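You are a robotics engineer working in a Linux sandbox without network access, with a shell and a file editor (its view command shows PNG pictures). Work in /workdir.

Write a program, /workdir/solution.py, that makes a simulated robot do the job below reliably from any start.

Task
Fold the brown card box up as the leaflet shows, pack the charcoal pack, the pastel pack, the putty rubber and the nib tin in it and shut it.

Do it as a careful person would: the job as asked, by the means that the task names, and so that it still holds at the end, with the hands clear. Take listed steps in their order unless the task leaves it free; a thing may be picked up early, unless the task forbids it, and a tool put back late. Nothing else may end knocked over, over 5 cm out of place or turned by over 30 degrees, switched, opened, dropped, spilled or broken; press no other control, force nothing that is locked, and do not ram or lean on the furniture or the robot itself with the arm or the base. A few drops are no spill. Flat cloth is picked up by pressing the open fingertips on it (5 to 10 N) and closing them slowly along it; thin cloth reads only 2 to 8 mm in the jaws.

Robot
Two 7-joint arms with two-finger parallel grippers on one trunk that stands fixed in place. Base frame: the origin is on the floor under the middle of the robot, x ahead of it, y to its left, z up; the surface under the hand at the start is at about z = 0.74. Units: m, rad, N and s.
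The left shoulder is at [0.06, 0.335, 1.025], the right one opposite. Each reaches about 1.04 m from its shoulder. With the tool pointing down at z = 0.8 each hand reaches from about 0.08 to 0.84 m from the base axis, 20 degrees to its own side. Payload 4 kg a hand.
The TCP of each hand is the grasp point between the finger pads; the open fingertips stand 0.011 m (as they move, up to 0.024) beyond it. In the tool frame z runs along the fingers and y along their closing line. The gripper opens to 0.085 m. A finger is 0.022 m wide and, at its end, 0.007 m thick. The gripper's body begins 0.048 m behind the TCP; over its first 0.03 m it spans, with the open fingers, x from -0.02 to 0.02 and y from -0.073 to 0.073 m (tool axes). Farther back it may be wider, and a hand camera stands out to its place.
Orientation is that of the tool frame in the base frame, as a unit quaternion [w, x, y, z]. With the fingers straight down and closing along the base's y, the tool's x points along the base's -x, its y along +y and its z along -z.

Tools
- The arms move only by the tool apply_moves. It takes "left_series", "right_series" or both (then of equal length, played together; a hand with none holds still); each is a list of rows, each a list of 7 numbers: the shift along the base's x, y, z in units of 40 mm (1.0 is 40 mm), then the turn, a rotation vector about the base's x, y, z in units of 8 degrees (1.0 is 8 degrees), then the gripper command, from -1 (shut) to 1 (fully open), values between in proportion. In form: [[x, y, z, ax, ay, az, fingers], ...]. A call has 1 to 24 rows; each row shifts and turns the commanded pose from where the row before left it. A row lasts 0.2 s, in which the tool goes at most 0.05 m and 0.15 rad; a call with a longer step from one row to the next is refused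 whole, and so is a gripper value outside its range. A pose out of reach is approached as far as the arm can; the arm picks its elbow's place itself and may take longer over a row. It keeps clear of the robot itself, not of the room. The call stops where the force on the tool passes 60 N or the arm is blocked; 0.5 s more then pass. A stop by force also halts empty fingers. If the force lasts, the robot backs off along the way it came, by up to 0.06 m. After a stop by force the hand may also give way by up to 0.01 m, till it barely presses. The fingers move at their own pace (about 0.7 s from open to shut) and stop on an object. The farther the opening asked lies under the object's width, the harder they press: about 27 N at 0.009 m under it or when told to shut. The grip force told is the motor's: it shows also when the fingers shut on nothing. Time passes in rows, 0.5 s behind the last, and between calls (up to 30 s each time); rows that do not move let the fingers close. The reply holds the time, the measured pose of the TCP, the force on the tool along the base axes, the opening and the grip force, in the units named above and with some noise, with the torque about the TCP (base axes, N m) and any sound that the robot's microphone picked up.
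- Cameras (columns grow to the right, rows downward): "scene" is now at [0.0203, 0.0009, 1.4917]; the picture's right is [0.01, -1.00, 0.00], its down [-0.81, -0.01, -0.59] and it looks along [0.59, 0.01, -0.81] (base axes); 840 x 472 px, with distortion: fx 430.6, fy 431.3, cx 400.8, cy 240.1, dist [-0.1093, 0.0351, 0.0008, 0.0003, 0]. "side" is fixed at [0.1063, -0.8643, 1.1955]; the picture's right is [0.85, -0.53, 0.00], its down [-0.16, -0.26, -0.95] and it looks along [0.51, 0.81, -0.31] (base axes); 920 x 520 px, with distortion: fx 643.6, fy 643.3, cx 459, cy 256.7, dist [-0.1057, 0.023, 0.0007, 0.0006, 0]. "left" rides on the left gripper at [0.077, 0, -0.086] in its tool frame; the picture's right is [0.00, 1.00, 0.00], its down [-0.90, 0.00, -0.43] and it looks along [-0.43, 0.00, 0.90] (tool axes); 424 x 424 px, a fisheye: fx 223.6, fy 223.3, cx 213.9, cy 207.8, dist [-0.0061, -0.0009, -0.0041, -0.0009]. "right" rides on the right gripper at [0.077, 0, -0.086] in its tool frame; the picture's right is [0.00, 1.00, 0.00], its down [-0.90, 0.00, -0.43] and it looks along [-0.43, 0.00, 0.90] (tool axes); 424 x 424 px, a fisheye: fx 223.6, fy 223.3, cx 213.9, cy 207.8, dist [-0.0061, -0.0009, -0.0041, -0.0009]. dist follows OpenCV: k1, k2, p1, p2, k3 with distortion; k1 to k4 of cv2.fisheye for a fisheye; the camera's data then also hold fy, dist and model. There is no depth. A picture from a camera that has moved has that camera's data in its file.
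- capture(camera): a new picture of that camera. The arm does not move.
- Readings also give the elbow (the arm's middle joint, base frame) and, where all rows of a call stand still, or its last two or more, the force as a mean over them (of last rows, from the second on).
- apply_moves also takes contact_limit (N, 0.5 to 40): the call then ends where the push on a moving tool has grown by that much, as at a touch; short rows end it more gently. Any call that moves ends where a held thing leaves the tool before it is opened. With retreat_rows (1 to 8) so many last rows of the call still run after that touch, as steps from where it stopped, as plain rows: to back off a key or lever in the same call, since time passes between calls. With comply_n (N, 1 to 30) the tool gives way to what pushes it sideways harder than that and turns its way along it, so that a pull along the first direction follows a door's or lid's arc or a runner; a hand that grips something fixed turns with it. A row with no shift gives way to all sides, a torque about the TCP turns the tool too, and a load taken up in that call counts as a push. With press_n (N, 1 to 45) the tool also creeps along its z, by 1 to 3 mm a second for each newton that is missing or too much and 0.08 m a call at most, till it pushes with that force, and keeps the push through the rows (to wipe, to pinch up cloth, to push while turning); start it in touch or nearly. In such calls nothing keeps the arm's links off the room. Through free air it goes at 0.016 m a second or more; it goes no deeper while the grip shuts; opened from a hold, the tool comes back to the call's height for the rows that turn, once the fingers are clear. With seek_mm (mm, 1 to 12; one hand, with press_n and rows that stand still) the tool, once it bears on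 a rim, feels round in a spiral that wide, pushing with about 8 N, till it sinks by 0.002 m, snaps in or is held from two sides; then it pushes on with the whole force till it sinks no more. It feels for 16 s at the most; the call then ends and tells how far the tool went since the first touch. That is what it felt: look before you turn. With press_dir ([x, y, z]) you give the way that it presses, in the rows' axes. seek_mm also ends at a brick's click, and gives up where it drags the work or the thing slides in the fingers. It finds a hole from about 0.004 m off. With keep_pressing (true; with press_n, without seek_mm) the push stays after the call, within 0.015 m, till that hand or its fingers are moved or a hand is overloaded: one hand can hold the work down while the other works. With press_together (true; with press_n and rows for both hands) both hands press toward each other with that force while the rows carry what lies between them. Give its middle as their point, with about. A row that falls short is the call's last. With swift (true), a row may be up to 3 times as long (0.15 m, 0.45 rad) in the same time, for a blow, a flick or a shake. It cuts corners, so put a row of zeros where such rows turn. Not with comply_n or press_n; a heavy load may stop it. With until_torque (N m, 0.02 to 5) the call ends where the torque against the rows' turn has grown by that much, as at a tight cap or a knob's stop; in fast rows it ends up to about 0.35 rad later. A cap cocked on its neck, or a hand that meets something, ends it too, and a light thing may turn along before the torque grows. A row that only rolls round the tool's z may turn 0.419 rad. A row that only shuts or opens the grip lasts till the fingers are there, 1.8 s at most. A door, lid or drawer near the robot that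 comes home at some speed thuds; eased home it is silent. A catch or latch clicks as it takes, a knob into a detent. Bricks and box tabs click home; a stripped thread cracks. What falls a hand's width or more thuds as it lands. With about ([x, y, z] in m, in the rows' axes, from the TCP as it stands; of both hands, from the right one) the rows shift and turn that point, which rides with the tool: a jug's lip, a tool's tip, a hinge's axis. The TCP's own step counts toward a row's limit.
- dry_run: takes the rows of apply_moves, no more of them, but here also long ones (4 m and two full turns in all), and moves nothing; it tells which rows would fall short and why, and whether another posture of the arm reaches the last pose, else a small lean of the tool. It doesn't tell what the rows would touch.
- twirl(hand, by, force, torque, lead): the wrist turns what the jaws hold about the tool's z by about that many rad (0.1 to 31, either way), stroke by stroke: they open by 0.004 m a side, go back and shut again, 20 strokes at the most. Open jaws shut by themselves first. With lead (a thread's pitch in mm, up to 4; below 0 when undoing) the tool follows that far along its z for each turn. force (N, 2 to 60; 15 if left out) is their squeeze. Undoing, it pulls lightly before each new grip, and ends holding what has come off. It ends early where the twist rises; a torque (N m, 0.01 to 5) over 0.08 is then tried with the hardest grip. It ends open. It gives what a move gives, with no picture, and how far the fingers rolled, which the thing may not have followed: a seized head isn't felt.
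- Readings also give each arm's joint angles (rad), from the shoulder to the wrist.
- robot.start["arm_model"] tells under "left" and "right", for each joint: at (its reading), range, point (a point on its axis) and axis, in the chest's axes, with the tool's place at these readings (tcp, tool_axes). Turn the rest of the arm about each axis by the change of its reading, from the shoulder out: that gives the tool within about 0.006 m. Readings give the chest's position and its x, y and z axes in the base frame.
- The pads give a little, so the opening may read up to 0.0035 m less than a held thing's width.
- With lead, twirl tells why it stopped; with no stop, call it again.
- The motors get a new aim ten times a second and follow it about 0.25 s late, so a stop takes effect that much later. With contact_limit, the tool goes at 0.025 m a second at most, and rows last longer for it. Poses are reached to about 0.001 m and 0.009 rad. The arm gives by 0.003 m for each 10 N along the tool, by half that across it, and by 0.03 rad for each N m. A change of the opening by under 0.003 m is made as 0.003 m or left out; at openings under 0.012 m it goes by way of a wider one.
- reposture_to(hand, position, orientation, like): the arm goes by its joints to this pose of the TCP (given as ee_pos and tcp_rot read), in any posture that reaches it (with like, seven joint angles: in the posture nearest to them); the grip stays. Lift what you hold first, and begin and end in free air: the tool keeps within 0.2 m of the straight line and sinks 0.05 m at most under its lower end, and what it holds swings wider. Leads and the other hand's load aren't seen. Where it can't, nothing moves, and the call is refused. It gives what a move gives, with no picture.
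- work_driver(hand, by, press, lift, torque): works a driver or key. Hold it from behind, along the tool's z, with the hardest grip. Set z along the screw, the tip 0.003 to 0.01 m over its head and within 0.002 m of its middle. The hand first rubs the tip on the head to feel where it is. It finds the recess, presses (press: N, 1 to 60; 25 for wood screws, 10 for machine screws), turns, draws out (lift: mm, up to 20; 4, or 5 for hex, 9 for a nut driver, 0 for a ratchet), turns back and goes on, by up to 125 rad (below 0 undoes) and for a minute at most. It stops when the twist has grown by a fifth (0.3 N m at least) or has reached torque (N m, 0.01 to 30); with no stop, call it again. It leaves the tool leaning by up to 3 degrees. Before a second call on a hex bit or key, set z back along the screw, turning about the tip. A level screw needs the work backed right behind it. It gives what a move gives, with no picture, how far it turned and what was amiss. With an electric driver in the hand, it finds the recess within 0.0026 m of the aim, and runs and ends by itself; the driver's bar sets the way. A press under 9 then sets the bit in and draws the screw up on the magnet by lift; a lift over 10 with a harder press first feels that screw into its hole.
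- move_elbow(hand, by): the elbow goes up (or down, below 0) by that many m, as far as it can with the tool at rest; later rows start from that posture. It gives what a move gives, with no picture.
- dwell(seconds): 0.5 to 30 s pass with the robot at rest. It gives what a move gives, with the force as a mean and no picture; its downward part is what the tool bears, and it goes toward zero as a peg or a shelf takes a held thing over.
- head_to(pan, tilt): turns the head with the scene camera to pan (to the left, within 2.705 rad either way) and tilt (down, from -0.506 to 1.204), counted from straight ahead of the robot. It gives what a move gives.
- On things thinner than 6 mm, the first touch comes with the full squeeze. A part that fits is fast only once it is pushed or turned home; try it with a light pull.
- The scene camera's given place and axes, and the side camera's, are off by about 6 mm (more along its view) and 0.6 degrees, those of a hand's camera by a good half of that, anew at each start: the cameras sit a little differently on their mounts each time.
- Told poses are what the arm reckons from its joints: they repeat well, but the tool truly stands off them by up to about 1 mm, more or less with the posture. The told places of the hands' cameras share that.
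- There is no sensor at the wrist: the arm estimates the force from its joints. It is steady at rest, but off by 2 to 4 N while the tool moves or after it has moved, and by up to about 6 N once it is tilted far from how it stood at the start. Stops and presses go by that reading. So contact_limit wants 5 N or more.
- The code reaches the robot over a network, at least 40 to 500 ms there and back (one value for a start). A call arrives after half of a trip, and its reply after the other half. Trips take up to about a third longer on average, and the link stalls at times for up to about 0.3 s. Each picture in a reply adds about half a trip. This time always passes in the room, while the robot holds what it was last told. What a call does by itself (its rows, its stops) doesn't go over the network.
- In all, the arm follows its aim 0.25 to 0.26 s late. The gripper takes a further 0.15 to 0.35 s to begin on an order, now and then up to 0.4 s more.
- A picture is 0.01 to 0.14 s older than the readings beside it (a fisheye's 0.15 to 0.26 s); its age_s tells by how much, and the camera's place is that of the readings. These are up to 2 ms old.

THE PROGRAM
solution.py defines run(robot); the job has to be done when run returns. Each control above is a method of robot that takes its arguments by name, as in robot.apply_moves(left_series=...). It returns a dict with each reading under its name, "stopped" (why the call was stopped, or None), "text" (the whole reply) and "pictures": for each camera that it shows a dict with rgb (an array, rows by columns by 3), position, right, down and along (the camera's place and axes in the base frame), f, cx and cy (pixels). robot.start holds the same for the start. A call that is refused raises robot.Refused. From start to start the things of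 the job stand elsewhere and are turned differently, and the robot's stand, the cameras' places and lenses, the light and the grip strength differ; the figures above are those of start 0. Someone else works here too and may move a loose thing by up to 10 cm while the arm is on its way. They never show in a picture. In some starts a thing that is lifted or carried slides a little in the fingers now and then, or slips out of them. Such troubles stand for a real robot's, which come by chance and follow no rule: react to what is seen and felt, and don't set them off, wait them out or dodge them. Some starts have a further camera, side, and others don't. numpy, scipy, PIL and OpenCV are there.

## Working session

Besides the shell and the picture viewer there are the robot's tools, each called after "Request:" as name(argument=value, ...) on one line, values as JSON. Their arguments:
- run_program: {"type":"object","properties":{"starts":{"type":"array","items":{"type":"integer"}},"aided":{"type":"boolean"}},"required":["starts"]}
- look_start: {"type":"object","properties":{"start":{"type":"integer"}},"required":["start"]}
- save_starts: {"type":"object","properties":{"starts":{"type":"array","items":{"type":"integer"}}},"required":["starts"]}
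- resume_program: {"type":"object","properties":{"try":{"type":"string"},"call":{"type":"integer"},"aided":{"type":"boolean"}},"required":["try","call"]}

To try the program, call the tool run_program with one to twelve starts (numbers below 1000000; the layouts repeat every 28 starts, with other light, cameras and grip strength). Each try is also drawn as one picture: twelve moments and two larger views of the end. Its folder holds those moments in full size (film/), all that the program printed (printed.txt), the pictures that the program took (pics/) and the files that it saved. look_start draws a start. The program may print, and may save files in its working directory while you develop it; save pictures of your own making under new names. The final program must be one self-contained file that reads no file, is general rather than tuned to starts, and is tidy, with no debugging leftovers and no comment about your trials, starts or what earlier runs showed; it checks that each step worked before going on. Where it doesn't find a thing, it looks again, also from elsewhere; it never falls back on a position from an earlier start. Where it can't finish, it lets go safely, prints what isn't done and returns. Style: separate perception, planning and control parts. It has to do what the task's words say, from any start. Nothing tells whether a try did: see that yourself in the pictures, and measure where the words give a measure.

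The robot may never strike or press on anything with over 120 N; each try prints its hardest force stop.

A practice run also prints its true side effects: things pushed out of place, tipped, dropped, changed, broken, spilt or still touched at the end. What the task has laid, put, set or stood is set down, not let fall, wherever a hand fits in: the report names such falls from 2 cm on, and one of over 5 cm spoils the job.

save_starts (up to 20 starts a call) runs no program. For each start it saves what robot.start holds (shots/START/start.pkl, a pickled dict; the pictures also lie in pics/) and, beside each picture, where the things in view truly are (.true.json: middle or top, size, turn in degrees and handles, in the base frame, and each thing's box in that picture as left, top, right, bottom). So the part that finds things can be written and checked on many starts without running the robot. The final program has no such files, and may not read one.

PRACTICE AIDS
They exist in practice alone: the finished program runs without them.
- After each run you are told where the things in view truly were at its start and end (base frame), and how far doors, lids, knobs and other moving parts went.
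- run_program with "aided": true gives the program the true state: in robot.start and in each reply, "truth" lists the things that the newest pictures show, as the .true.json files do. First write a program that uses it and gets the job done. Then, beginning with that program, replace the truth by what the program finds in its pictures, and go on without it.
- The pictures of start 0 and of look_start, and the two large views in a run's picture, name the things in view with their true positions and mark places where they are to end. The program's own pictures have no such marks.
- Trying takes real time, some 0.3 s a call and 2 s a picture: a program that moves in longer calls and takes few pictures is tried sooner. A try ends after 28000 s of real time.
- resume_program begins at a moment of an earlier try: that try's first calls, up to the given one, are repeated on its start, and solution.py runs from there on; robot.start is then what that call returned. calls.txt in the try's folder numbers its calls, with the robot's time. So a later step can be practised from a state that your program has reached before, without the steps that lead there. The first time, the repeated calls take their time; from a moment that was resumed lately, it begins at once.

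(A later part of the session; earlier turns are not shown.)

Request:
run_program(starts=[0], aided=true)

```text
start 0: the program ran to its end; ended at 30 s after 26 calls; force stops 0; side effects: none; picture: runs/004_start0/film.png
truly, at the start (base frame, m): brown card box middle [0.567, 0.183, 0.741], turned 38.0 degrees; charcoal pack middle [0.645, -0.137, 0.757], turned -78.0 degrees; brown card box inside top [0.566, 0.184, 0.743], turned 38.0 degrees; pastel pack middle [0.576, -0.148, 0.757], turned -80.0 degrees; putty rubber middle [0.506, -0.159, 0.756], turned -82.0 degrees; nib tin middle [0.437, -0.169, 0.757], turned -81.0 degrees; goods board middle [0.538, -0.154, 0.744], turned -81.0 degrees; brown card box left back ear middle [0.415, 0.19, 0.741], turned to 0.0 degrees (shut 90.0, open 0.0); brown card box left side middle [0.476, 0.112, 0.741], turned to 0.0 degrees (shut 90.0, open 0.0); box leaflet middle [0.862, -0.276, 0.873], turned -85.0 degrees; brown card box back wall middle [0.505, 0.262, 0.741], turned to -0.0 degrees (shut 90.0, open 0.0); brown card box left lid wing middle [0.362, 0.274, 0.741], turned to 0.0 degrees (shut 90.0, open 0.0); brown card box lid middle [0.446, 0.336, 0.741], turned to 0.0 degrees (shut 90.0, open 0.0); brown card box left front ear middle [0.54, 0.031, 0.741], turned to -0.0 degrees (shut 90.0, open 0.0); brown card box front wall middle [0.629, 0.104, 0.741], turned to -0.0 degrees (shut 90.0, open 0.0); brown card box wall top middle [0.646, 0.083, 0.741], turned to -0.0 degrees (shut 90.0, open 0.0)
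truly, at the end (base frame, m): brown card box middle [0.567, 0.183, 0.741], turned 38.0 degrees; charcoal pack middle [0.645, -0.137, 0.757], turned -78.0 degrees; brown card box inside top [0.566, 0.184, 0.743], turned 38.0 degrees; pastel pack middle [0.576, -0.148, 0.757], turned -80.0 degrees; putty rubber middle [0.506, -0.159, 0.756], turned -82.0 degrees; nib tin middle [0.437, -0.169, 0.757], turned -81.0 degrees; brown card box lid flap middle [0.39, 0.407, 0.741], turned to 0.0 degrees (shut 90.0, open 0.0); yellow t-shirt middle [0.582, 0.734, 0.775], its own corners (two of the hem, then the upper outer ends) [[0.557, 0.794, 0.741], [0.604, 0.743, 0.741], [0.57, 0.63, 0.742], [0.542, 0.71, 0.741]], the middle of its top edge [0.561, 0.718, 0.817], 17% lying open; brown card box right lid wing middle [0.526, 0.403, 0.741], turned to 0.0 degrees (shut 90.0, open 0.0); brown card box lid middle [0.446, 0.336, 0.741], turned to 0.0 degrees (shut 90.0, open 0.0); brown card box left lid wing middle [0.362, 0.274, 0.741], turned to 0.0 degrees (shut 90.0, open 0.0); brown card box right back ear middle [0.595, 0.332, 0.741], turned to 0.0 degrees (shut 90.0, open 0.0); brown card box back wall middle [0.505, 0.262, 0.741], turned to -0.0 degrees (shut 90.0, open 0.0); goods board middle [0.538, -0.154, 0.744], turned -81.0 degrees
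truly, parts that move: brown card box left back ear turns from 90 (shut) to 0 (open) degrees: 0 at the start, 0 to 0 on the way, 0 at the end; brown card box left side turns from 90 (shut) to 0 (open) degrees: 0 at the start, 0 to 0 on the way, 0 at the end; brown card box back wall turns from 90 (shut) to 0 (open) degrees: -0 at the start, -0 to -0 on the way, -0 at the end; brown card box left lid wing turns from 90 (shut) to 0 (open) degrees: 0 at the start, 0 to 0 on the way, 0 at the end; brown card box lid turns from 90 (shut) to 0 (open) degrees: 0 at the start, 0 to 0 on the way, 0 at the end; brown card box left front ear turns from 90 (shut) to 0 (open) degrees: -0 at the start, -0 to -0 on the way, -0 at the end; brown card box front wall turns from 90 (shut) to 0 (open) degrees: -0 at the start, -0 to -0 on the way, -0 at the end; brown card box wall top turns from 90 (shut) to 0 (open) degrees: -0 at the start, -0 to -0 on the way, -0 at the end
": [0.183, 0.153, 0.003], "yaw": 38.0, "tilt": 0, "foot_top_z": [0.74, 0.743]}, {"name": "charcoal pack", "centre": [0.645, -0.137, 0.757], "size": [0.1, 0.03, 0.018], "yaw": -78.0, "tilt": 0, "foot_top_z": [0.748, 0.766]}, {"name": "brown card box inside", "top": [0.566, 0.184, 0.743], "size": [0.156, 0.116], "yaw": 38.0}, {"name": "pastel pack", "centre": [0.576, -0.148, 0.757], "size": [0.078, 0.042, 0.018], "yaw": -80.0, "tilt": 0, "foot_top_z": [0.748, 0.766]}, {"name": "putty rubber", "centre": [0.506, -0.159, 0.756], "size": [0.042, 0.032, 0.017], "yaw": -82.0, "tilt": 0, "foot_top_z": [0.748, 0.765]}, {"name": "nib tin", "centre": [0.437, -0.169, 0.757], "size": [0.043, 0.043, 0.018], "yaw": -81.0, "tilt": 0, "foot_top_z": [0.748, 0.766]}, {"name": "brown card box lid flap", "centre": [0.39, 0.407, 0.741], "handles":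 [[0.383, 0.417, 0.741]], "moves": "turns", "axis": [0.79, 0.62, 0.0], "pivot": [0.402, 0.392, 0.741], "now": 0.0, "shut_open": [90.0, 0.0]}, {"name": "yellow t-shirt", "centre": [0.582, 0.734, 0.775], "corners": [[0.485, 0.735, 0.772], [0.598, 0.612, 0.745], [0.696, 0.704, 0.743], [0.53, 0.819, 0.8]], "top_z": 0.843, "own_corners": [[0.557, 0.794, 0.741], [0.604, 0.743, 0.741], [0.57, 0.63, 0.742], [0.542, 0.71, 0.741]], "lies_open": 0.17, "neck": [0.561, 0.718, 0.817]}, {"name": "brown card box right lid wing", "centre": [0.526, 0.403, 0.741], "handles": [[0.53, 0.42, 0.741]], "moves": "turns", "axis": [0.62, -0.79, 0.0], "pivot": [0.514, 0.39, 0.741], "now": 0.0, "shut_open": [90.0, 0.0]}, {"name": "brown card box lid", "centre": [0.446, 0.336, 0.741], "moves": "turns", "axis": [0.79, 0.62, 0.0], "pivot": [0.49, 0.28, 0.741], "now": 0.0, "shut_open": [90.0, 0.0]}, {"name": "brown card box left lid wing", "centre": [0.362, 0.274, 0.741], "handles": [[0.345, 0.274, 0.741]], "moves": "turns", "axis": [-0.62, 0.79, 0.0], "pivot": [0.378, 0.282, 0.741], "now": 0.0, "shut_open": [90.0, 0.0]}, {"name": "brown card box right back ear", "centre": [0.595, 0.332, 0.741], "handles": [[0.58, 0.345, 0.741]], "moves": "turns", "axis": [0.79, 0.62, 0.0], "pivot": [0.612, 0.312, 0.741], "now": 0.0, "shut_open": [90.0, 0.0]}, {"name": "brown card box back wall", "centre": [0.505, 0.262, 0.741], "moves": "turns", "axis": [0.79, 0.62, 0.0], "pivot": [0.519, 0.243, 0.741], "now": -0.0, "shut_open": [90.0, 0.0]}, {"name": "goods board", "centre": [0.538, -0.154, 0.744], "size": [0.136, 0.276, 0.008], "yaw": -81.0, "tilt": 0, "foot_top_z": [0.74, 0.748]}]
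```

```bash
cd /workdir; ls runs/004_start0/pics/*.png; cat > cam.py <<'E'
import numpy as np, cv2, json
def load(path):
    d=json.load(open(path.replace('.png','.json')))
    d['rgb']=cv2.imread(path)[:,:,::-1].copy()
    return d
def project(c,P):
    P=np.asarray(P,float); sh=P.shape[:-1]
    Q=(P.reshape(-1,3)-np.array(c['position']))@np.array([c['right'],c['down'],c['along']]).T
    k=c['dist']
    if c['model']=='fisheye':
        r=np.hypot(Q[:,0],Q[:,1])+1e-12; t=np.arctan2(r,Q[:,2]); t2=t*t
        td=t*(1+t2*(k[0]+t2*(k[1]+t2*(k[2]+t2*k[3]))))
        x=Q[:,0]/r*td; y=Q[:,1]/r*td
    else:
        z=np.maximum(Q[:,2],1e-6); a=Q[:,0]/z; b=Q[:,1]/z; r2=a*a+b*b
        f=1+r2*(k[0]+r2*(k[1]+r2*k[4]))
        x=a*f+2*k[2]*a*b+k[3]*(r2+2*a*a); y=b*f+k[2]*(r2+2*b*b)+2*k[3]*a*b
    return np.stack([c['f']*x+c['cx'],c['fy']*y+c['cy']],-1).reshape(*sh,2)
def rectify(c,o,u,v,W,H,res):
    i,j=np.meshgrid(np.arange(W)-W/2,np.arange(H)-H/2)
    P=np.array(o)+i[...,None]*res*np.array(u)+j[...,None]*res*np.array(v)
    m=project(c,P).astype(np.float32)
    return cv2.remap(c['rgb'],m[...,0],m[...,1],cv2.INTER_CUBIC)
E
python3 - <<'E'
from cam import *
import glob
fs=sorted(glob.glob('runs/004_start0/pics/*_right.png'))[1:6]
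a=np.radians(-85); u=np.array([np.cos(a),np.sin(a),0]); n=np.array([-u[1],u[0],0])
t=np.radians(22); v=-(np.array([0,0,np.cos(t)])+n*np.sin(t))
ims=[rectify(load(f),np.array([0.862,-0.276,0.873])-n*0.04,u,v,1000,700,0.00045) for f in fs]
cv2.imwrite('pics/leaf.png',np.vstack([np.hstack(ims[1:3]),np.hstack(ims[3:5][::-1])])[:,:,::-1])
E
```

```text
runs/004_start0/pics/000_left.png
runs/004_start0/pics/000_right.png
runs/004_start0/pics/000_scene.png
runs/004_start0/pics/000_side.png
runs/004_start0/pics/002_right.png
runs/004_start0/pics/004_right.png
runs/004_start0/pics/007_right.png
runs/004_start0/pics/009_right.png
runs/004_start0/pics/011_right.png
runs/004_start0/pics/014_right.png
runs/004_start0/pics/016_left.png
runs/004_start0/pics/018_left.png
runs/004_start0/pics/021_left.png
runs/004_start0/pics/023_left.png
runs/004_start0/pics/026_scene.png
runs/004_start0/pics/027_side.png
runs/004_start0/pics/029_scene.png
runs/004_start0/pics/030_scene.png
```

View /workdir/pics/leaf.png

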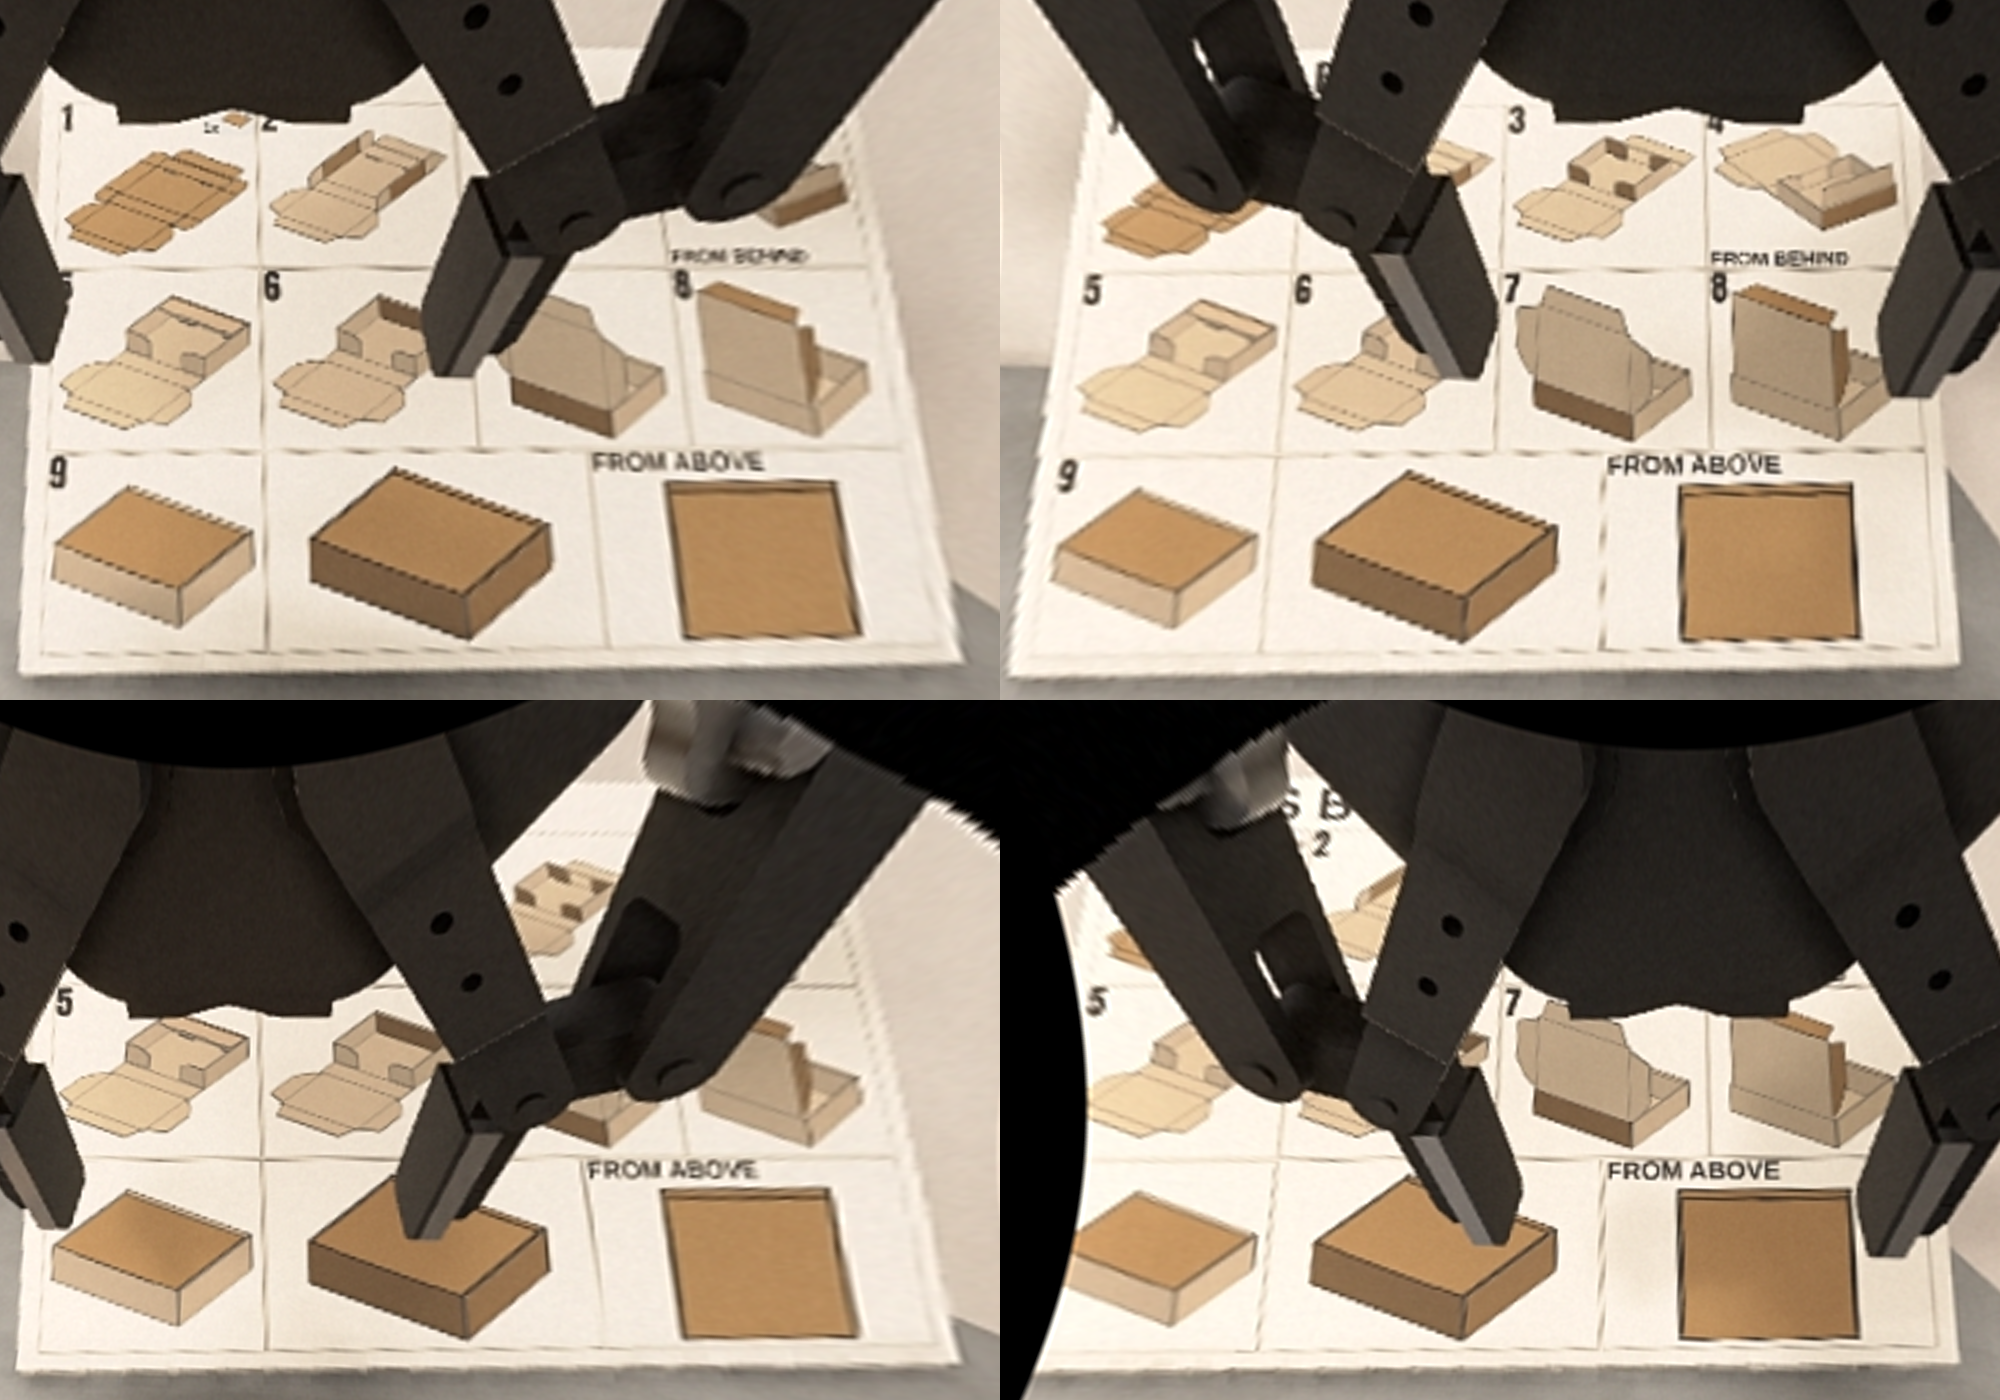

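```bash
cd /workdir; python3 - <<'E'
from cam import *
import glob
a=np.radians(38); u=np.array([np.cos(a),np.sin(a),0]); n=np.array([-u[1],u[0],0])
o=np.array([0.566,0.184,0.743])+n*0.05
ims=[rectify(load('runs/004_start0/pics/'+f),o,u,-n,640,1040,0.0005) for f in ['016_left.png','018_left.png','021_left.png']]
for im in ims:
    for k in range(-15,16):
        cv2.line(im,(320+k*20,0),(320+k*20,12 if k%5 else 25),(255,0,0),1)
    for k in range(-20,31):
        cv2.line(im,(0,620-k*20),(12 if k%5 else 25,620-k*20),(255,0,0),1)
cv2.imwrite('pics/blank.png',np.hstack(ims)[:,:,::-1])
im=cv2.imread('runs/004_start0/pics/027_side.png')[160:450,520:850]
cv2.imwrite('pics/leaf2.png',cv2.resize(im,None,fx=4,fy=4,interpolation=cv2.INTER_CUBIC))
E
python3 - <<'E'
import json,glob,numpy as np
acc={}
for s in range(28):
    th={}
    for f in glob.glob(f'/workdir/shots/{s}/pics/*.true.json'):
        for t in json.load(open(f))['things']: th[t['name']]=t
    b=th['brown card box inside']; a=np.radians(b['yaw'])
    Rm=np.array([[np.cos(a),np.sin(a),0],[-np.sin(a),np.cos(a),0],[0,0,1]]); o=np.array(b['top']); o[2]=0.74
    for n,t in th.items():
        if n.startswith('brown') and 'pivot' in t:
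            acc.setdefault(n,[]).append(np.r_[Rm@(t['centre']-o)*1000,Rm@(t['pivot']-o)*1000,Rm@t['axis'],(Rm@(t['handles'][0]-o)*1000) if 'handles' in t else [0,0,0],t['shut_open']])
        if n=='brown card box': acc.setdefault(n,[]).append(Rm@(t['centre']-o)*1000)
np.set_printoptions(suppress=True,precision=1,linewidth=200)
for n,v in acc.items(): print(n.ljust(32),np.mean(v,0), np.std(v,0).max().round(1))
E
```

```text
brown card box                   [-0.1 -1.7  1. ] 0.5
brown card box left back ear     [-114.9   98.1    1.  -115.8   71.5    1.     1.    -0.     0.  -105.6  118.     1.    90.     0. ] 0.7
brown card box left side         [-115.2   -1.7    1.   -91.4   -1.7    1.    -0.     1.     0.     0.     0.     0.    90.     0. ] 0.8
brown card box back wall         [ 0.  98.6  1.   0.  74.9  1.   1.   0.   0.   0.   0.   0.  90.   0. ] 0.5
brown card box left lid wing     [-105.2  196.5    1.   -87.2  193.6    1.    -0.     1.     0.  -118.3  207.1    1.    90.     0. ] 1.1
brown card box lid               [ -0.2 193.6   1.   -0.2 121.9   1.    1.    0.    0.    0.    0.    0.   90.    0. ] 0.8
brown card box left front ear    [-114.9 -104.1    1.  -115.7  -74.9    1.    -1.     0.     0.  -105.4 -126.8    1.    90.     0. ] 0.9
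brown card box front wall        [   0.  -101.9    1.     0.1  -78.3    1.    -1.    -0.     0.     0.     0.     0.    90.     0. ] 0.7
brown card box wall top          [   0.  -128.8    1.    -0.1 -125.2    1.    -1.    -0.     0.     0.     0.     0.    90.     0. ] 0.9
brown card box right back ear    [114.9  97.9   1.  115.7  71.4   1.    1.    0.    0.  110.8 118.1   1.   90.    0. ] 0.7
brown card box right side        [115.1  -1.8   1.   91.5  -1.7   1.    0.   -1.    0.    0.    0.    0.   90.    0. ] 0.6
brown card box right lid wing    [104.9 196.6   1.   87.  193.7   1.    0.   -1.    0.  118.  207.2   1.   90.    0. ] 0.9
brown card box inner wall        [  -0.2 -155.3    1.    -0.  -132.1    1.    -1.     0.     0.    -0.1 -170.3    1.    90.     0. ] 1.1
brown card box right front ear   [ 115.  -104.1    1.   115.8  -74.9    1.    -1.     0.     0.   110.6 -127.     1.    90.     0. ] 0.8
brown card box lid flap          [  0.1 283.7   1.    0.3 264.8   1.    1.    0.    0.    0.  295.8   1.   90.    0. ] 0.8
```

View /workdir/pics/blank.png

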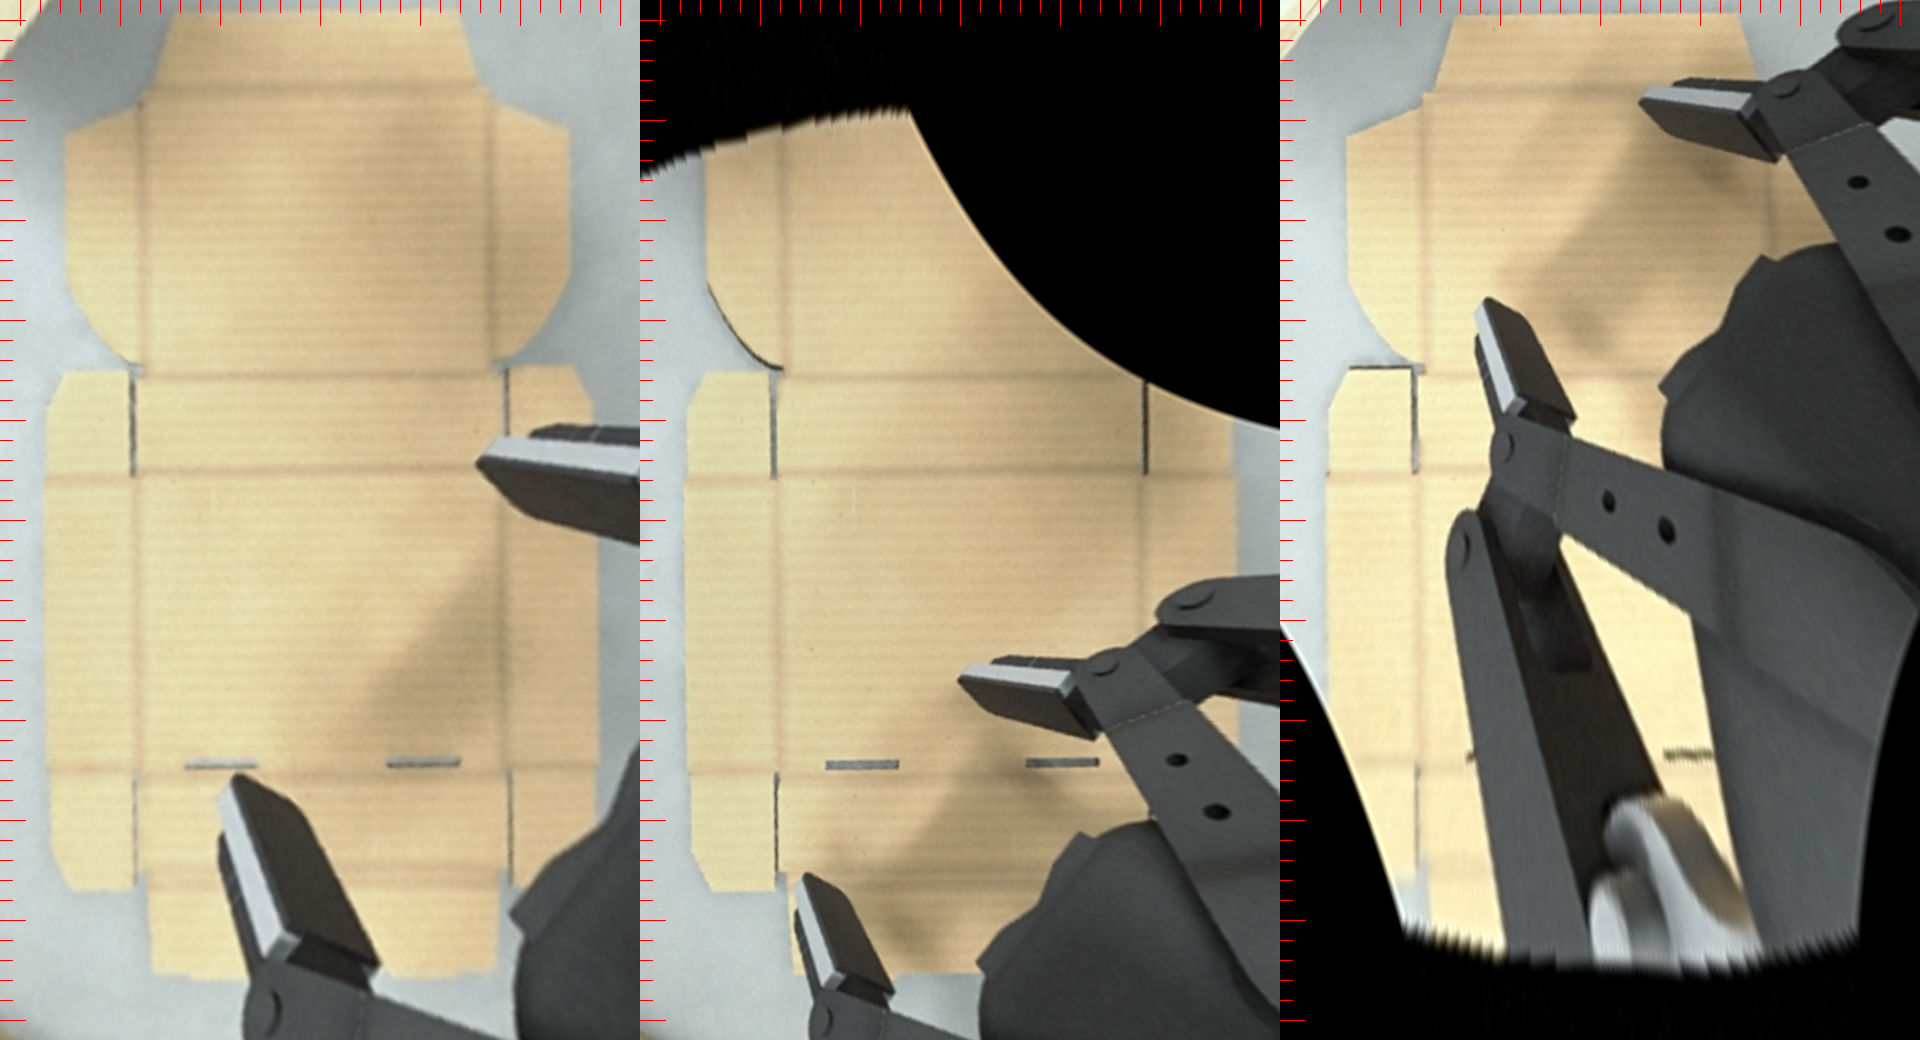

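View /workdir/pics/leaf2.png

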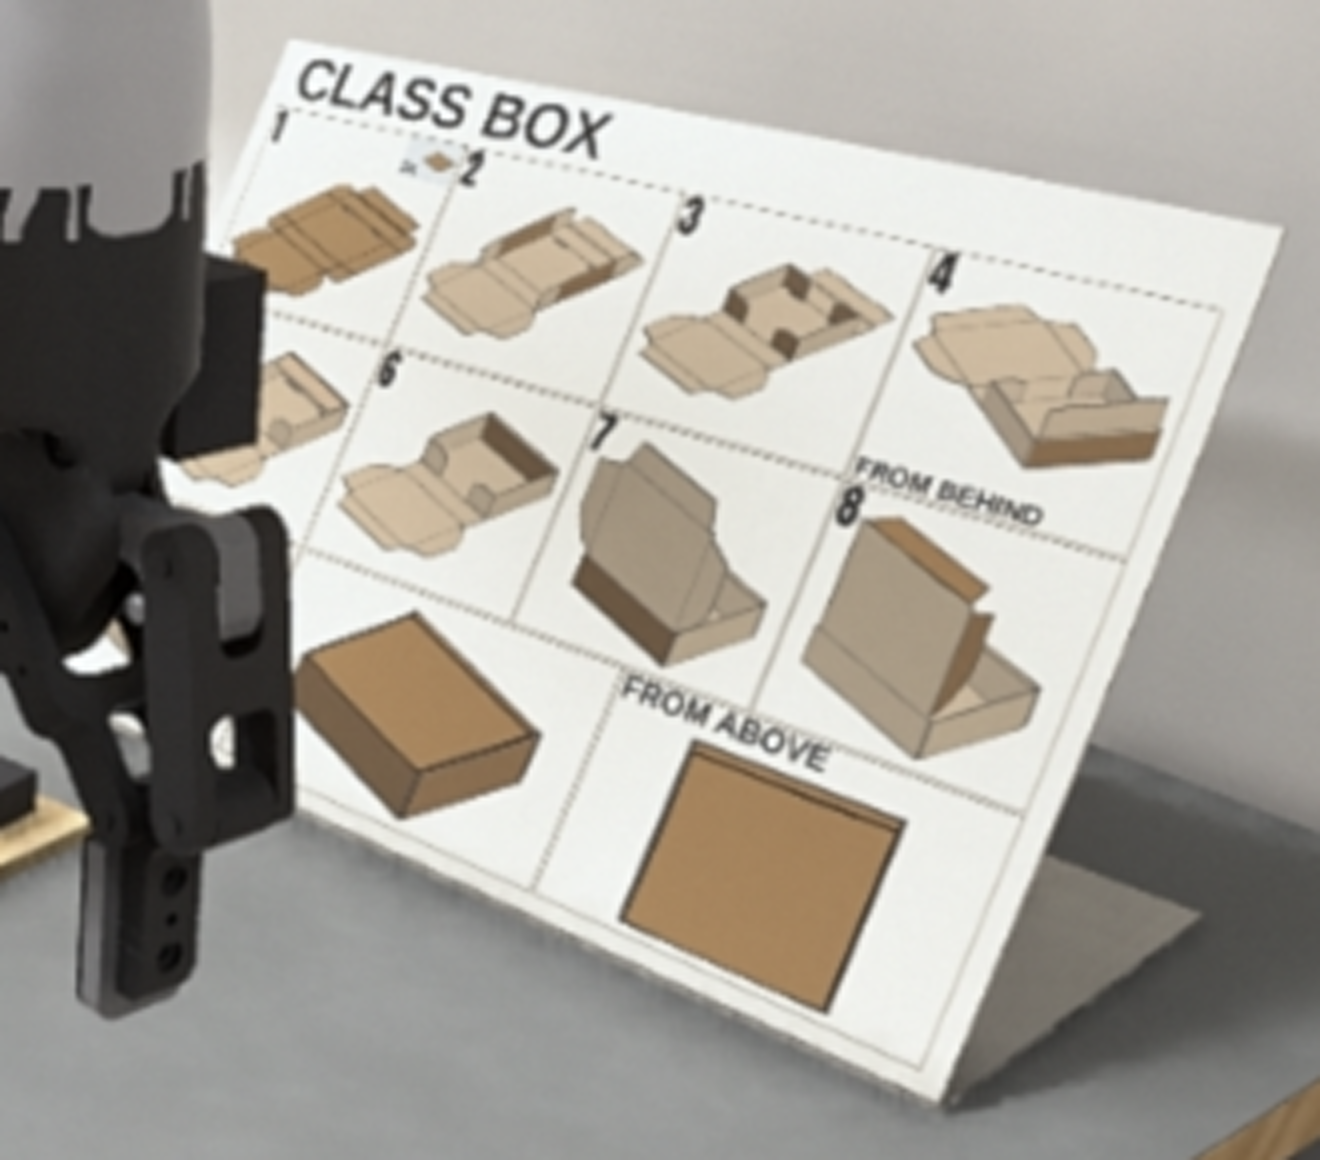

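```bash
cd /workdir
cat > dev.py <<'E'
import numpy as np, json
from scipy.spatial.transform import Rotation as R, Slerp
np.set_printoptions(suppress=True,precision=1,linewidth=200)
def unit(v):
    v=np.asarray(v,float); return v/np.linalg.norm(v)
def frame(z,x):
    z=unit(z); x=np.asarray(x,float); x=unit(x-z*(x@z)); return R.from_matrix(np.array([x,np.cross(z,x),z]).T)
sd=lambda a:np.sin(np.radians(a))
cd=lambda a:np.cos(np.radians(a))
class Dev:
    def __init__(s,robot):
        s.r=robot; s.last=robot.start; s.grip={}; s.cmd={}; s.th={}
        for h in('left','right'):
            s.grip[h]=1 if s.last[h+'_width']>0.08 else (-1 if s.last[h+'_width']<0.004 else s.last[h+'_width']/0.0425-1); s.sync(h)
        s.note(s.last)
        if 'brown card box' in s.th: s.box()
    def note(s,c):
        s.last=c
        for t in c.get('truth') or []: s.th[t['name']]=t
        s.fresh={t['name'] for t in c.get('truth') or []}
        return c
    def box(s):
        b=s.th['brown card box']; s.O=np.array([b['centre'][0],b['centre'][1],0.74]); s.B=R.from_euler('z',b['yaw'],degrees=True)
    def meas(s,h):
        q=s.last[h+'_tcp_rot']; return np.array(s.last[h+'_ee_pos']),R.from_quat([q[1],q[2],q[3],q[0]])
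    def sync(s,h): s.cmd[h]=s.meas(h)
    def P(s,p,z=(0,0,-1),x=(0,-1,0),tip=(0,0,24)):
        rot=s.B*frame(z,x)
        return s.O+s.B.apply(np.array(p,float)/1000)-rot.apply(np.array(tip)/1000),rot
    def tip(s,h,tip=(0,0,24)):
        p,r=s.meas(h); return s.B.inv().apply(p+r.apply(np.array(tip)/1000)-s.O)*1000
    def force(s,h): return s.B.inv().apply(s.last[h+'_contact_force'])
    def go(s,left=None,right=None,step=40,turn=0.13,gl=None,gr=None,still=0,**kw):
        ways={h:(w if isinstance(w,list) else [w]) for h,w in(('left',left),('right',right)) if w is not None}
        if gl is not None: s.grip['left']=gl; ways.setdefault('left',None)
        if gr is not None: s.grip['right']=gr; ways.setdefault('right',None)
        n=max([len(w) for w in ways.values() if w]+[1])
        for h in ways:
            ways[h]=ways[h] or [s.cmd[h]]
            ways[h]=ways[h]+[ways[h][-1]]*(n-len(ways[h]))
        rows={h:[] for h in ways}
        for i in range(n):
            d={h:(ways[h][i][0]-s.cmd[h][0],(ways[h][i][1]*s.cmd[h][1].inv()).as_rotvec()) for h in ways}
            k=max(1,int(np.ceil(max(max(np.linalg.norm(a)*1000/step,np.linalg.norm(b)/turn) for a,b in d.values())-1e-6)))
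            for h in ways:
                rows[h]+=[[float(v) for v in np.r_[d[h][0]/k/0.04,d[h][1]/k/np.radians(8),s.grip[h]]]]*k
                s.cmd[h]=ways[h][i]
        for h in ways: rows[h]+=[[0]*6+[s.grip[h]]]*still
        N=len(next(iter(rows.values())))
        for a in range(0,N,24):
            c=s.note(s.r.apply_moves(**{h+'_series':rows[h][a:a+24] for h in rows},**kw))
            if c['stopped']:
                print('  STOP',c['stopped'])
                for h in ways: s.sync(h)
                break
        if 'press_n' in kw:
            for h in ways: s.sync(h)
        for h in ways:
            p,r=s.meas(h); e=np.linalg.norm(p-s.cmd[h][0])*1000; a=np.degrees((r*s.cmd[h][1].inv()).magnitude())
            if e>6 or a>3: print('  OFF',h,round(e,1),round(a,1))
        return c
    def cap(s,cam='scene'): return s.note(s.r.capture(camera=cam))
    def extra(s):
        std=('clock','left_','right_','chest','head','right joints','left joints')
        return [l for l in s.last['text'].split('\n') if not l.startswith(std)]
    def ang(s):
        out=[]
        for n,t in s.th.items():
            if 'now' in t and n in s.fresh and abs(t['now'])>0.4: out.append(''.join(w[0] for w in n.split()[3:]).upper()+'='+str(round(t['now'])) if n!='brown card box lid' else 'LID='+str(round(t['now'])))
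        b=s.th['brown card box']
        return ' '.join(out)+' box'+str(np.round(s.B.inv().apply(np.array(b['centre'])-s.O)*1000).astype(int))+' %.0f'%b['yaw']+(' tilt%s'%b['tilt'] if b['tilt'] else '')
    def rep(s,tag,*hs):
        print(tag,'t%.0f'%s.last['clock'],*['%s %s F%s w%.1f'%(h[0],s.tip(h),s.force(h),s.last[h+'_width']*1000) for h in hs],s.ang(),s.extra() or '')
E
cat > exp.py <<'E'
def run(robot):
    d=Dev(robot)
    zl=(sd(25),0,-cd(25))
    d.go(left=d.P((-30,0,80),zl,(0,-1,0)),right=d.P((146,0,80)),gl=-1,gr=-1)
    d.cap(); d.rep('above','left','right')
    d.go(left=d.P((-30,0,8),zl,(0,-1,0)),right=d.P((152,0,6)),step=20,still=2); d.rep('near','left','right')
    for z in (3,2,1,0,-1,-2,-3):
        d.go(right=d.P((152,0,z)),still=3); d.rep('z%d'%z,'right')
    d.go(right=d.P((152,0,10)),still=3); d.rep('up','right')
    d.go(left=d.P((-30,0,8),zl,(0,-1,0)),still=5,press_n=20,press_dir=[0,0,-1],keep_pressing=True); d.rep('press','left')
    d.go(right=d.P((152,0,0.7)),still=2); d.rep('down','left','right')
    for x in (148,146,145,144,143):
        d.go(right=d.P((x,0,0.7)),still=2); d.rep('x%d'%x,'right')
    for a in (5,10,20,30,45):
        d.go(right=d.P((91.5+7+44*cd(a),0,0.7+47*sd(a)),),step=2,still=1); d.rep('a%d'%a,'right')
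    d.cap(); d.cap('side'); d.rep('end','left','right')
E
cat dev.py exp.py > solution.py
```

```text
(no output)
```

Request:
run_program(starts=[15], aided=true)

```text
start 15: the program crashed; ended at 3 s after 2 calls; force stops 0; side effects: none; picture: runs/005_start15/film.png
truly, at the start (base frame, m): brown card box middle [0.51, 0.106, 0.741], turned -96.0 degrees; charcoal pack middle [0.438, -0.133, 0.757], turned 32.0 degrees; brown card box inside top [0.512, 0.106, 0.743], turned -96.0 degrees; pastel pack middle [0.471, -0.195, 0.757], turned 29.0 degrees; putty rubber middle [0.503, -0.256, 0.756], turned 27.0 degrees; nib tin middle [0.536, -0.318, 0.757], turned 28.0 degrees; brown card box back wall middle [0.61, 0.096, 0.741], turned to -0.0 degrees (shut 90.0, open 0.0); goods board middle [0.488, -0.228, 0.744], turned 28.0 degrees; brown card box right side middle [0.498, -0.008, 0.741], turned to 0.0 degrees (shut 90.0, open 0.0); brown card box left side middle [0.522, 0.221, 0.741], turned to 0.0 degrees (shut 90.0, open 0.0); brown card box front wall middle [0.41, 0.117, 0.741], turned to -0.0 degrees (shut 90.0, open 0.0); brown card box right back ear middle [0.597, -0.018, 0.741], turned to 0.0 degrees (shut 90.0, open 0.0); brown card box left back ear middle [0.621, 0.21, 0.741], turned to 0.0 degrees (shut 90.0, open 0.0); brown card box wall top middle [0.384, 0.119, 0.741], turned to -0.0 degrees (shut 90.0, open 0.0); brown card box right front ear middle [0.396, 0.003, 0.741], turned to -0.0 degrees (shut 90.0, open 0.0); brown card box lid middle [0.704, 0.086, 0.741], turned to 0.0 degrees (shut 90.0, open 0.0)
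truly, at the end (base frame, m): brown card box middle [0.51, 0.106, 0.741], turned -96.0 degrees; charcoal pack middle [0.438, -0.133, 0.757], turned 32.0 degrees; brown card box inside top [0.512, 0.106, 0.743], turned -96.0 degrees; pastel pack middle [0.471, -0.195, 0.757], turned 29.0 degrees; putty rubber middle [0.503, -0.256, 0.756], turned 27.0 degrees; nib tin middle [0.536, -0.318, 0.757], turned 28.0 degrees; brown card box right side middle [0.498, -0.008, 0.741], turned to 0.0 degrees (shut 90.0, open 0.0); brown card box left side middle [0.522, 0.221, 0.741], turned to 0.0 degrees (shut 90.0, open 0.0); brown card box right back ear middle [0.597, -0.018, 0.741], turned to 0.0 degrees (shut 90.0, open 0.0); brown card box front wall middle [0.41, 0.117, 0.741], turned to -0.0 degrees (shut 90.0, open 0.0); brown card box back wall middle [0.61, 0.096, 0.741], turned to -0.0 degrees (shut 90.0, open 0.0); brown card box right front ear middle [0.396, 0.003, 0.741], turned to -0.0 degrees (shut 90.0, open 0.0); brown card box left back ear middle [0.621, 0.21, 0.741], turned to 0.0 degrees (shut 90.0, open 0.0); brown card box left front ear middle [0.42, 0.231, 0.741], turned to -0.0 degrees (shut 90.0, open 0.0); brown card box wall top middle [0.384, 0.119, 0.741], turned to -0.0 degrees (shut 90.0, open 0.0); brown card box inner wall middle [0.357, 0.122, 0.741], turned to 0.0 degrees (shut 90.0, open 0.0)
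truly, parts that move: brown card box back wall turns from 90 (shut) to 0 (open) degrees: -0 at the start, -0 to -0 on the way, -0 at the end; brown card box right side turns from 90 (shut) to 0 (open) degrees: 0 at the start, 0 to 0 on the way, 0 at the end; brown card box left side turns from 90 (shut) to 0 (open) degrees: 0 at the start, 0 to 0 on the way, 0 at the end; brown card box front wall turns from 90 (shut) to 0 (open) degrees: -0 at the start, -0 to -0 on the way, -0 at the end; brown card box right back ear turns from 90 (shut) to 0 (open) degrees: 0 at the start, 0 to 0 on the way, 0 at the end; brown card box left back ear turns from 90 (shut) to 0 (open) degrees: 0 at the start, 0 to 0 on the way, 0 at the end; brown card box wall top turns from 90 (shut) to 0 (open) degrees: -0 at the start, -0 to -0 on the way, -0 at the end; brown card box right front ear turns from 90 (shut) to 0 (open) degrees: -0 at the start, -0 to -0 on the way, -0 at the end
Traceback (most recent call last):
  File "solution.py", line 78, in run
    d.cap(); d.rep('above','left','right')
             ~~~~~^^^^^^^^^^^^^^^^^^^^^^^^
  File "solution.py", line 73, in rep
    print(tag,'t%.0f'%s.last['clock'],*['%s %s F%s w%.1f'%(h[0],s.tip(h),s.force(h),s.last[h+'_width']*1000) for h in hs],s.ang(),s.extra() or '')
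                      ~~~~~~^^^^^^^^^
KeyError: 'clock'
```

```bash
cd /workdir; python3 - <<'E'
s=open('dev.py').read()
s=s.replace("        s.last=c\n","        s.last={**s.last,**c}\n").replace("'left joints')","'left joints','taken')")
open('dev.py','w').write(s)
E
cat dev.py exp.py > solution.py
```

```text
(no output)
```

Request:
resume_program(try="005_start15", call=2, aided=true)

```text
start 15: the program ran to its end; ended at 33 s after 25 calls; force stops 0; side effects: class box is still touched; picture: runs/006_start15/film.png
truly, at the start (base frame, m): brown card box middle [0.51, 0.106, 0.741], turned -96.0 degrees; charcoal pack middle [0.438, -0.133, 0.757], turned 32.0 degrees; brown card box inside top [0.512, 0.106, 0.743], turned -96.0 degrees; pastel pack middle [0.471, -0.195, 0.757], turned 29.0 degrees; putty rubber middle [0.503, -0.256, 0.756], turned 27.0 degrees; nib tin middle [0.536, -0.318, 0.757], turned 28.0 degrees; brown card box back wall middle [0.61, 0.096, 0.741], turned to -0.0 degrees (shut 90.0, open 0.0); goods board middle [0.488, -0.228, 0.744], turned 28.0 degrees; brown card box right side middle [0.498, -0.008, 0.741], turned to 0.0 degrees (shut 90.0, open 0.0); brown card box left side middle [0.522, 0.221, 0.741], turned to 0.0 degrees (shut 90.0, open 0.0); brown card box front wall middle [0.41, 0.117, 0.741], turned to -0.0 degrees (shut 90.0, open 0.0); brown card box right back ear middle [0.597, -0.018, 0.741], turned to 0.0 degrees (shut 90.0, open 0.0); brown card box left back ear middle [0.621, 0.21, 0.741], turned to 0.0 degrees (shut 90.0, open 0.0); brown card box wall top middle [0.384, 0.119, 0.741], turned to -0.0 degrees (shut 90.0, open 0.0); brown card box right front ear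 middle [0.396, 0.003, 0.741], turned to -0.0 degrees (shut 90.0, open 0.0); brown card box lid middle [0.704, 0.086, 0.741], turned to 0.0 degrees (shut 90.0, open 0.0)
truly, at the end (base frame, m): brown card box middle [0.51, 0.106, 0.741], turned -96.0 degrees; charcoal pack middle [0.438, -0.133, 0.757], turned 32.0 degrees; brown card box inside top [0.512, 0.106, 0.743], turned -96.0 degrees; pastel pack middle [0.471, -0.195, 0.757], turned 29.0 degrees; putty rubber middle [0.503, -0.256, 0.756], turned 27.0 degrees; nib tin middle [0.536, -0.318, 0.757], turned 28.0 degrees; brown card box right side middle [0.498, -0.008, 0.741], turned to 0.0 degrees (shut 90.0, open 0.0); brown card box left side middle [0.522, 0.221, 0.741], turned to 0.0 degrees (shut 90.0, open 0.0); brown card box back wall middle [0.61, 0.096, 0.741], turned to 0.0 degrees (shut 90.0, open 0.0); brown card box front wall middle [0.41, 0.117, 0.741], turned to -0.0 degrees (shut 90.0, open 0.0); brown card box right back ear middle [0.597, -0.019, 0.742], turned to 0.0 degrees (shut 90.0, open 0.0); brown card box right front ear middle [0.396, 0.002, 0.742], turned to 0.0 degrees (shut 90.0, open 0.0); brown card box left back ear middle [0.621, 0.21, 0.741], turned to 0.0 degrees (shut 90.0, open 0.0); brown card box left front ear middle [0.42, 0.231, 0.742], turned to -0.0 degrees (shut 90.0, open 0.0); brown card box wall top middle [0.384, 0.119, 0.742], turned to -0.0 degrees (shut 90.0, open 0.0); brown card box inner wall middle [0.357, 0.122, 0.742], turned to -0.0 degrees (shut 90.0, open 0.0)
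truly, parts that move: brown card box back wall turns from 90 (shut) to 0 (open) degrees: -0 at the start, -0 to -0 on the way, 0 at the end; brown card box right side turns from 90 (shut) to 0 (open) degrees: 0 at the start, 0 to 0 on the way, 0 at the end; brown card box left side turns from 90 (shut) to 0 (open) degrees: 0 at the start, 0 to 0 on the way, 0 at the end; brown card box front wall turns from 90 (shut) to 0 (open) degrees: -0 at the start, -0 to -0 on the way, -0 at the end; brown card box right back ear turns from 90 (shut) to 0 (open) degrees: 0 at the start, 0 to 0 on the way, 0 at the end; brown card box left back ear turns from 90 (shut) to 0 (open) degrees: 0 at the start, 0 to 0 on the way, 0 at the end; brown card box wall top turns from 90 (shut) to 0 (open) degrees: -0 at the start, -0 to -0 on the way, -0 at the end; brown card box right front ear turns from 90 (shut) to 0 (open) degrees: -0 at the start, -0 to -0 on the way, 0 at the end
above t3 l [-29.3  -0.1  80.1] F[-0.1  1.   0.3] w0.0 r [145.7   0.1  81.1] F[ 0.4 -0.2 -0.4] w0.0  box[0 0 1] -96 
near t5 l [-29.6   0.1   8. ] F[-0.6  0.3  0.7] w0.0 r [152.1  -0.7   6.7] F[0.2 0.2 0.2] w0.0  box[0 0 1] -96 
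z3 t6 r [152.   -0.2   3.9] F[0.5 0.5 0.9] w0.0  box[0 0 1] -96 
z2 t8 r [152.1  -0.4   2.7] F[0.  0.6 1.2] w0.0  box[0 0 1] -96 
z1 t9 r [151.9  -0.3   1.9] F[0.3 0.5 0.9] w0.0  box[0 0 1] -96 
z0 t11 r [152.1  -0.4   0.9] F[0.2 0.1 1.1] w0.0  box[0 0 1] -96 
z-1 t12 r [152.   -0.6  -0.1] F[-0.2  0.5  0.7] w0.0  box[0 0 1] -96 
z-2 t13 r [151.9  -0.3  -0.4] F[-0.5  1.1  2.4] w0.0  box[0 0 1] -96 
z-3 t15 r [151.9  -0.3  -0.4] F[0.3 0.2 5.1] w0.0  box[0 0 1] -96 
up t16 r [152.1  -0.7  10.3] F[-1.   0.5 -1.4] w0.0  box[0 0 1] -96 
press t18 l [-29.8   0.2   3.3] F[-2.4 -4.1 20. ] w0.0  box[0 0 1] -96 
down t19 l [-29.8   0.3   3.3] F[-1.8 -4.  19.8] w0.0 r [152.5  -0.6   1.4] F[-0.5  0.2  0.1] w0.0  box[0 0 1] -96 
x148 t20 r [147.8  -0.3   1. ] F[0.7 0.1 0.8] w0.0  box[0 0 1] -96 
x146 t21 r [145.7  -0.2   1.4] F[0.8 0.1 0.3] w0.0  box[0 0 1] -96 
x145 t23 r [145.8  -0.4   1.7] F[0.9 0.3 0.2] w0.0  box[0 0 1] -96 
x144 t24 r [144.2  -0.5   2. ] F[ 0.6  1.  -0.4] w0.0  box[0 0 1] -96 
x143 t25 r [143.2  -0.6   1.9] F[1.  0.2 1.2] w0.0  box[0 0 1] -96 
a5 t26 r [142.5  -0.4   6.2] F[-0.   1.  -0.3] w0.0  box[0 0 1] -96 
a10 t28 r [142.3  -0.8   9.7] F[ 0.2  0.5 -0.3] w0.0  box[0 0 1] -96 
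a20 t29 r [140.3  -0.7  18.1] F[-0.2  1.  -0.7] w0.0  box[0 0 1] -96 
a30 t31 r [136.7  -0.5  25.9] F[0.6 0.2 0.5] w0.0  box[0 0 1] -96 
a45 t33 r [129.5  -1.2  35.1] F[-0.2  0.3 -0.5] w0.0  box[0 0 1] -96 
end t33 l [-29.5   0.6   3.3] F[-1.8 -3.7 20. ] w0.0 r [129.5  -1.2  35.1] F[-0.2  0.3 -0.5] w0.0  box[0 0 1] -96
```

```bash
cd /workdir; cat > exp.py <<'E'
def run(robot):
    d=Dev(robot)
    zl=(sd(25),0,-cd(25))
    d.go(left=d.P((-30,0,8),zl,(0,-1,0)),right=d.P((152,0,6)),step=20,still=2); d.rep('near','left','right')
    d.go(left=d.P((-30,0,8),zl,(0,-1,0)),still=5,press_n=20,press_dir=[0,0,-1],keep_pressing=True); d.rep('press','left')
    d.go(right=d.P((152,0,-1.5)),still=2); d.rep('down','left','right')
    for x in (147,145,144,143,142,141,140):
        d.go(right=d.P((x,0,-1.5)),still=2); d.rep('x%d'%x,'right')
    d.cap('left');d.cap('right')
    for a in (3,6,10,20,30,45):
        d.go(right=d.P((91.5+5+44*cd(a),0,-1.5+47*sd(a)),),step=2,still=1); d.rep('a%d'%a,'right')
    d.cap(); d.cap('side'); d.cap('left'); d.rep('end','left','right')
E
cat dev.py exp.py > solution.py
```

```text
(no output)
```

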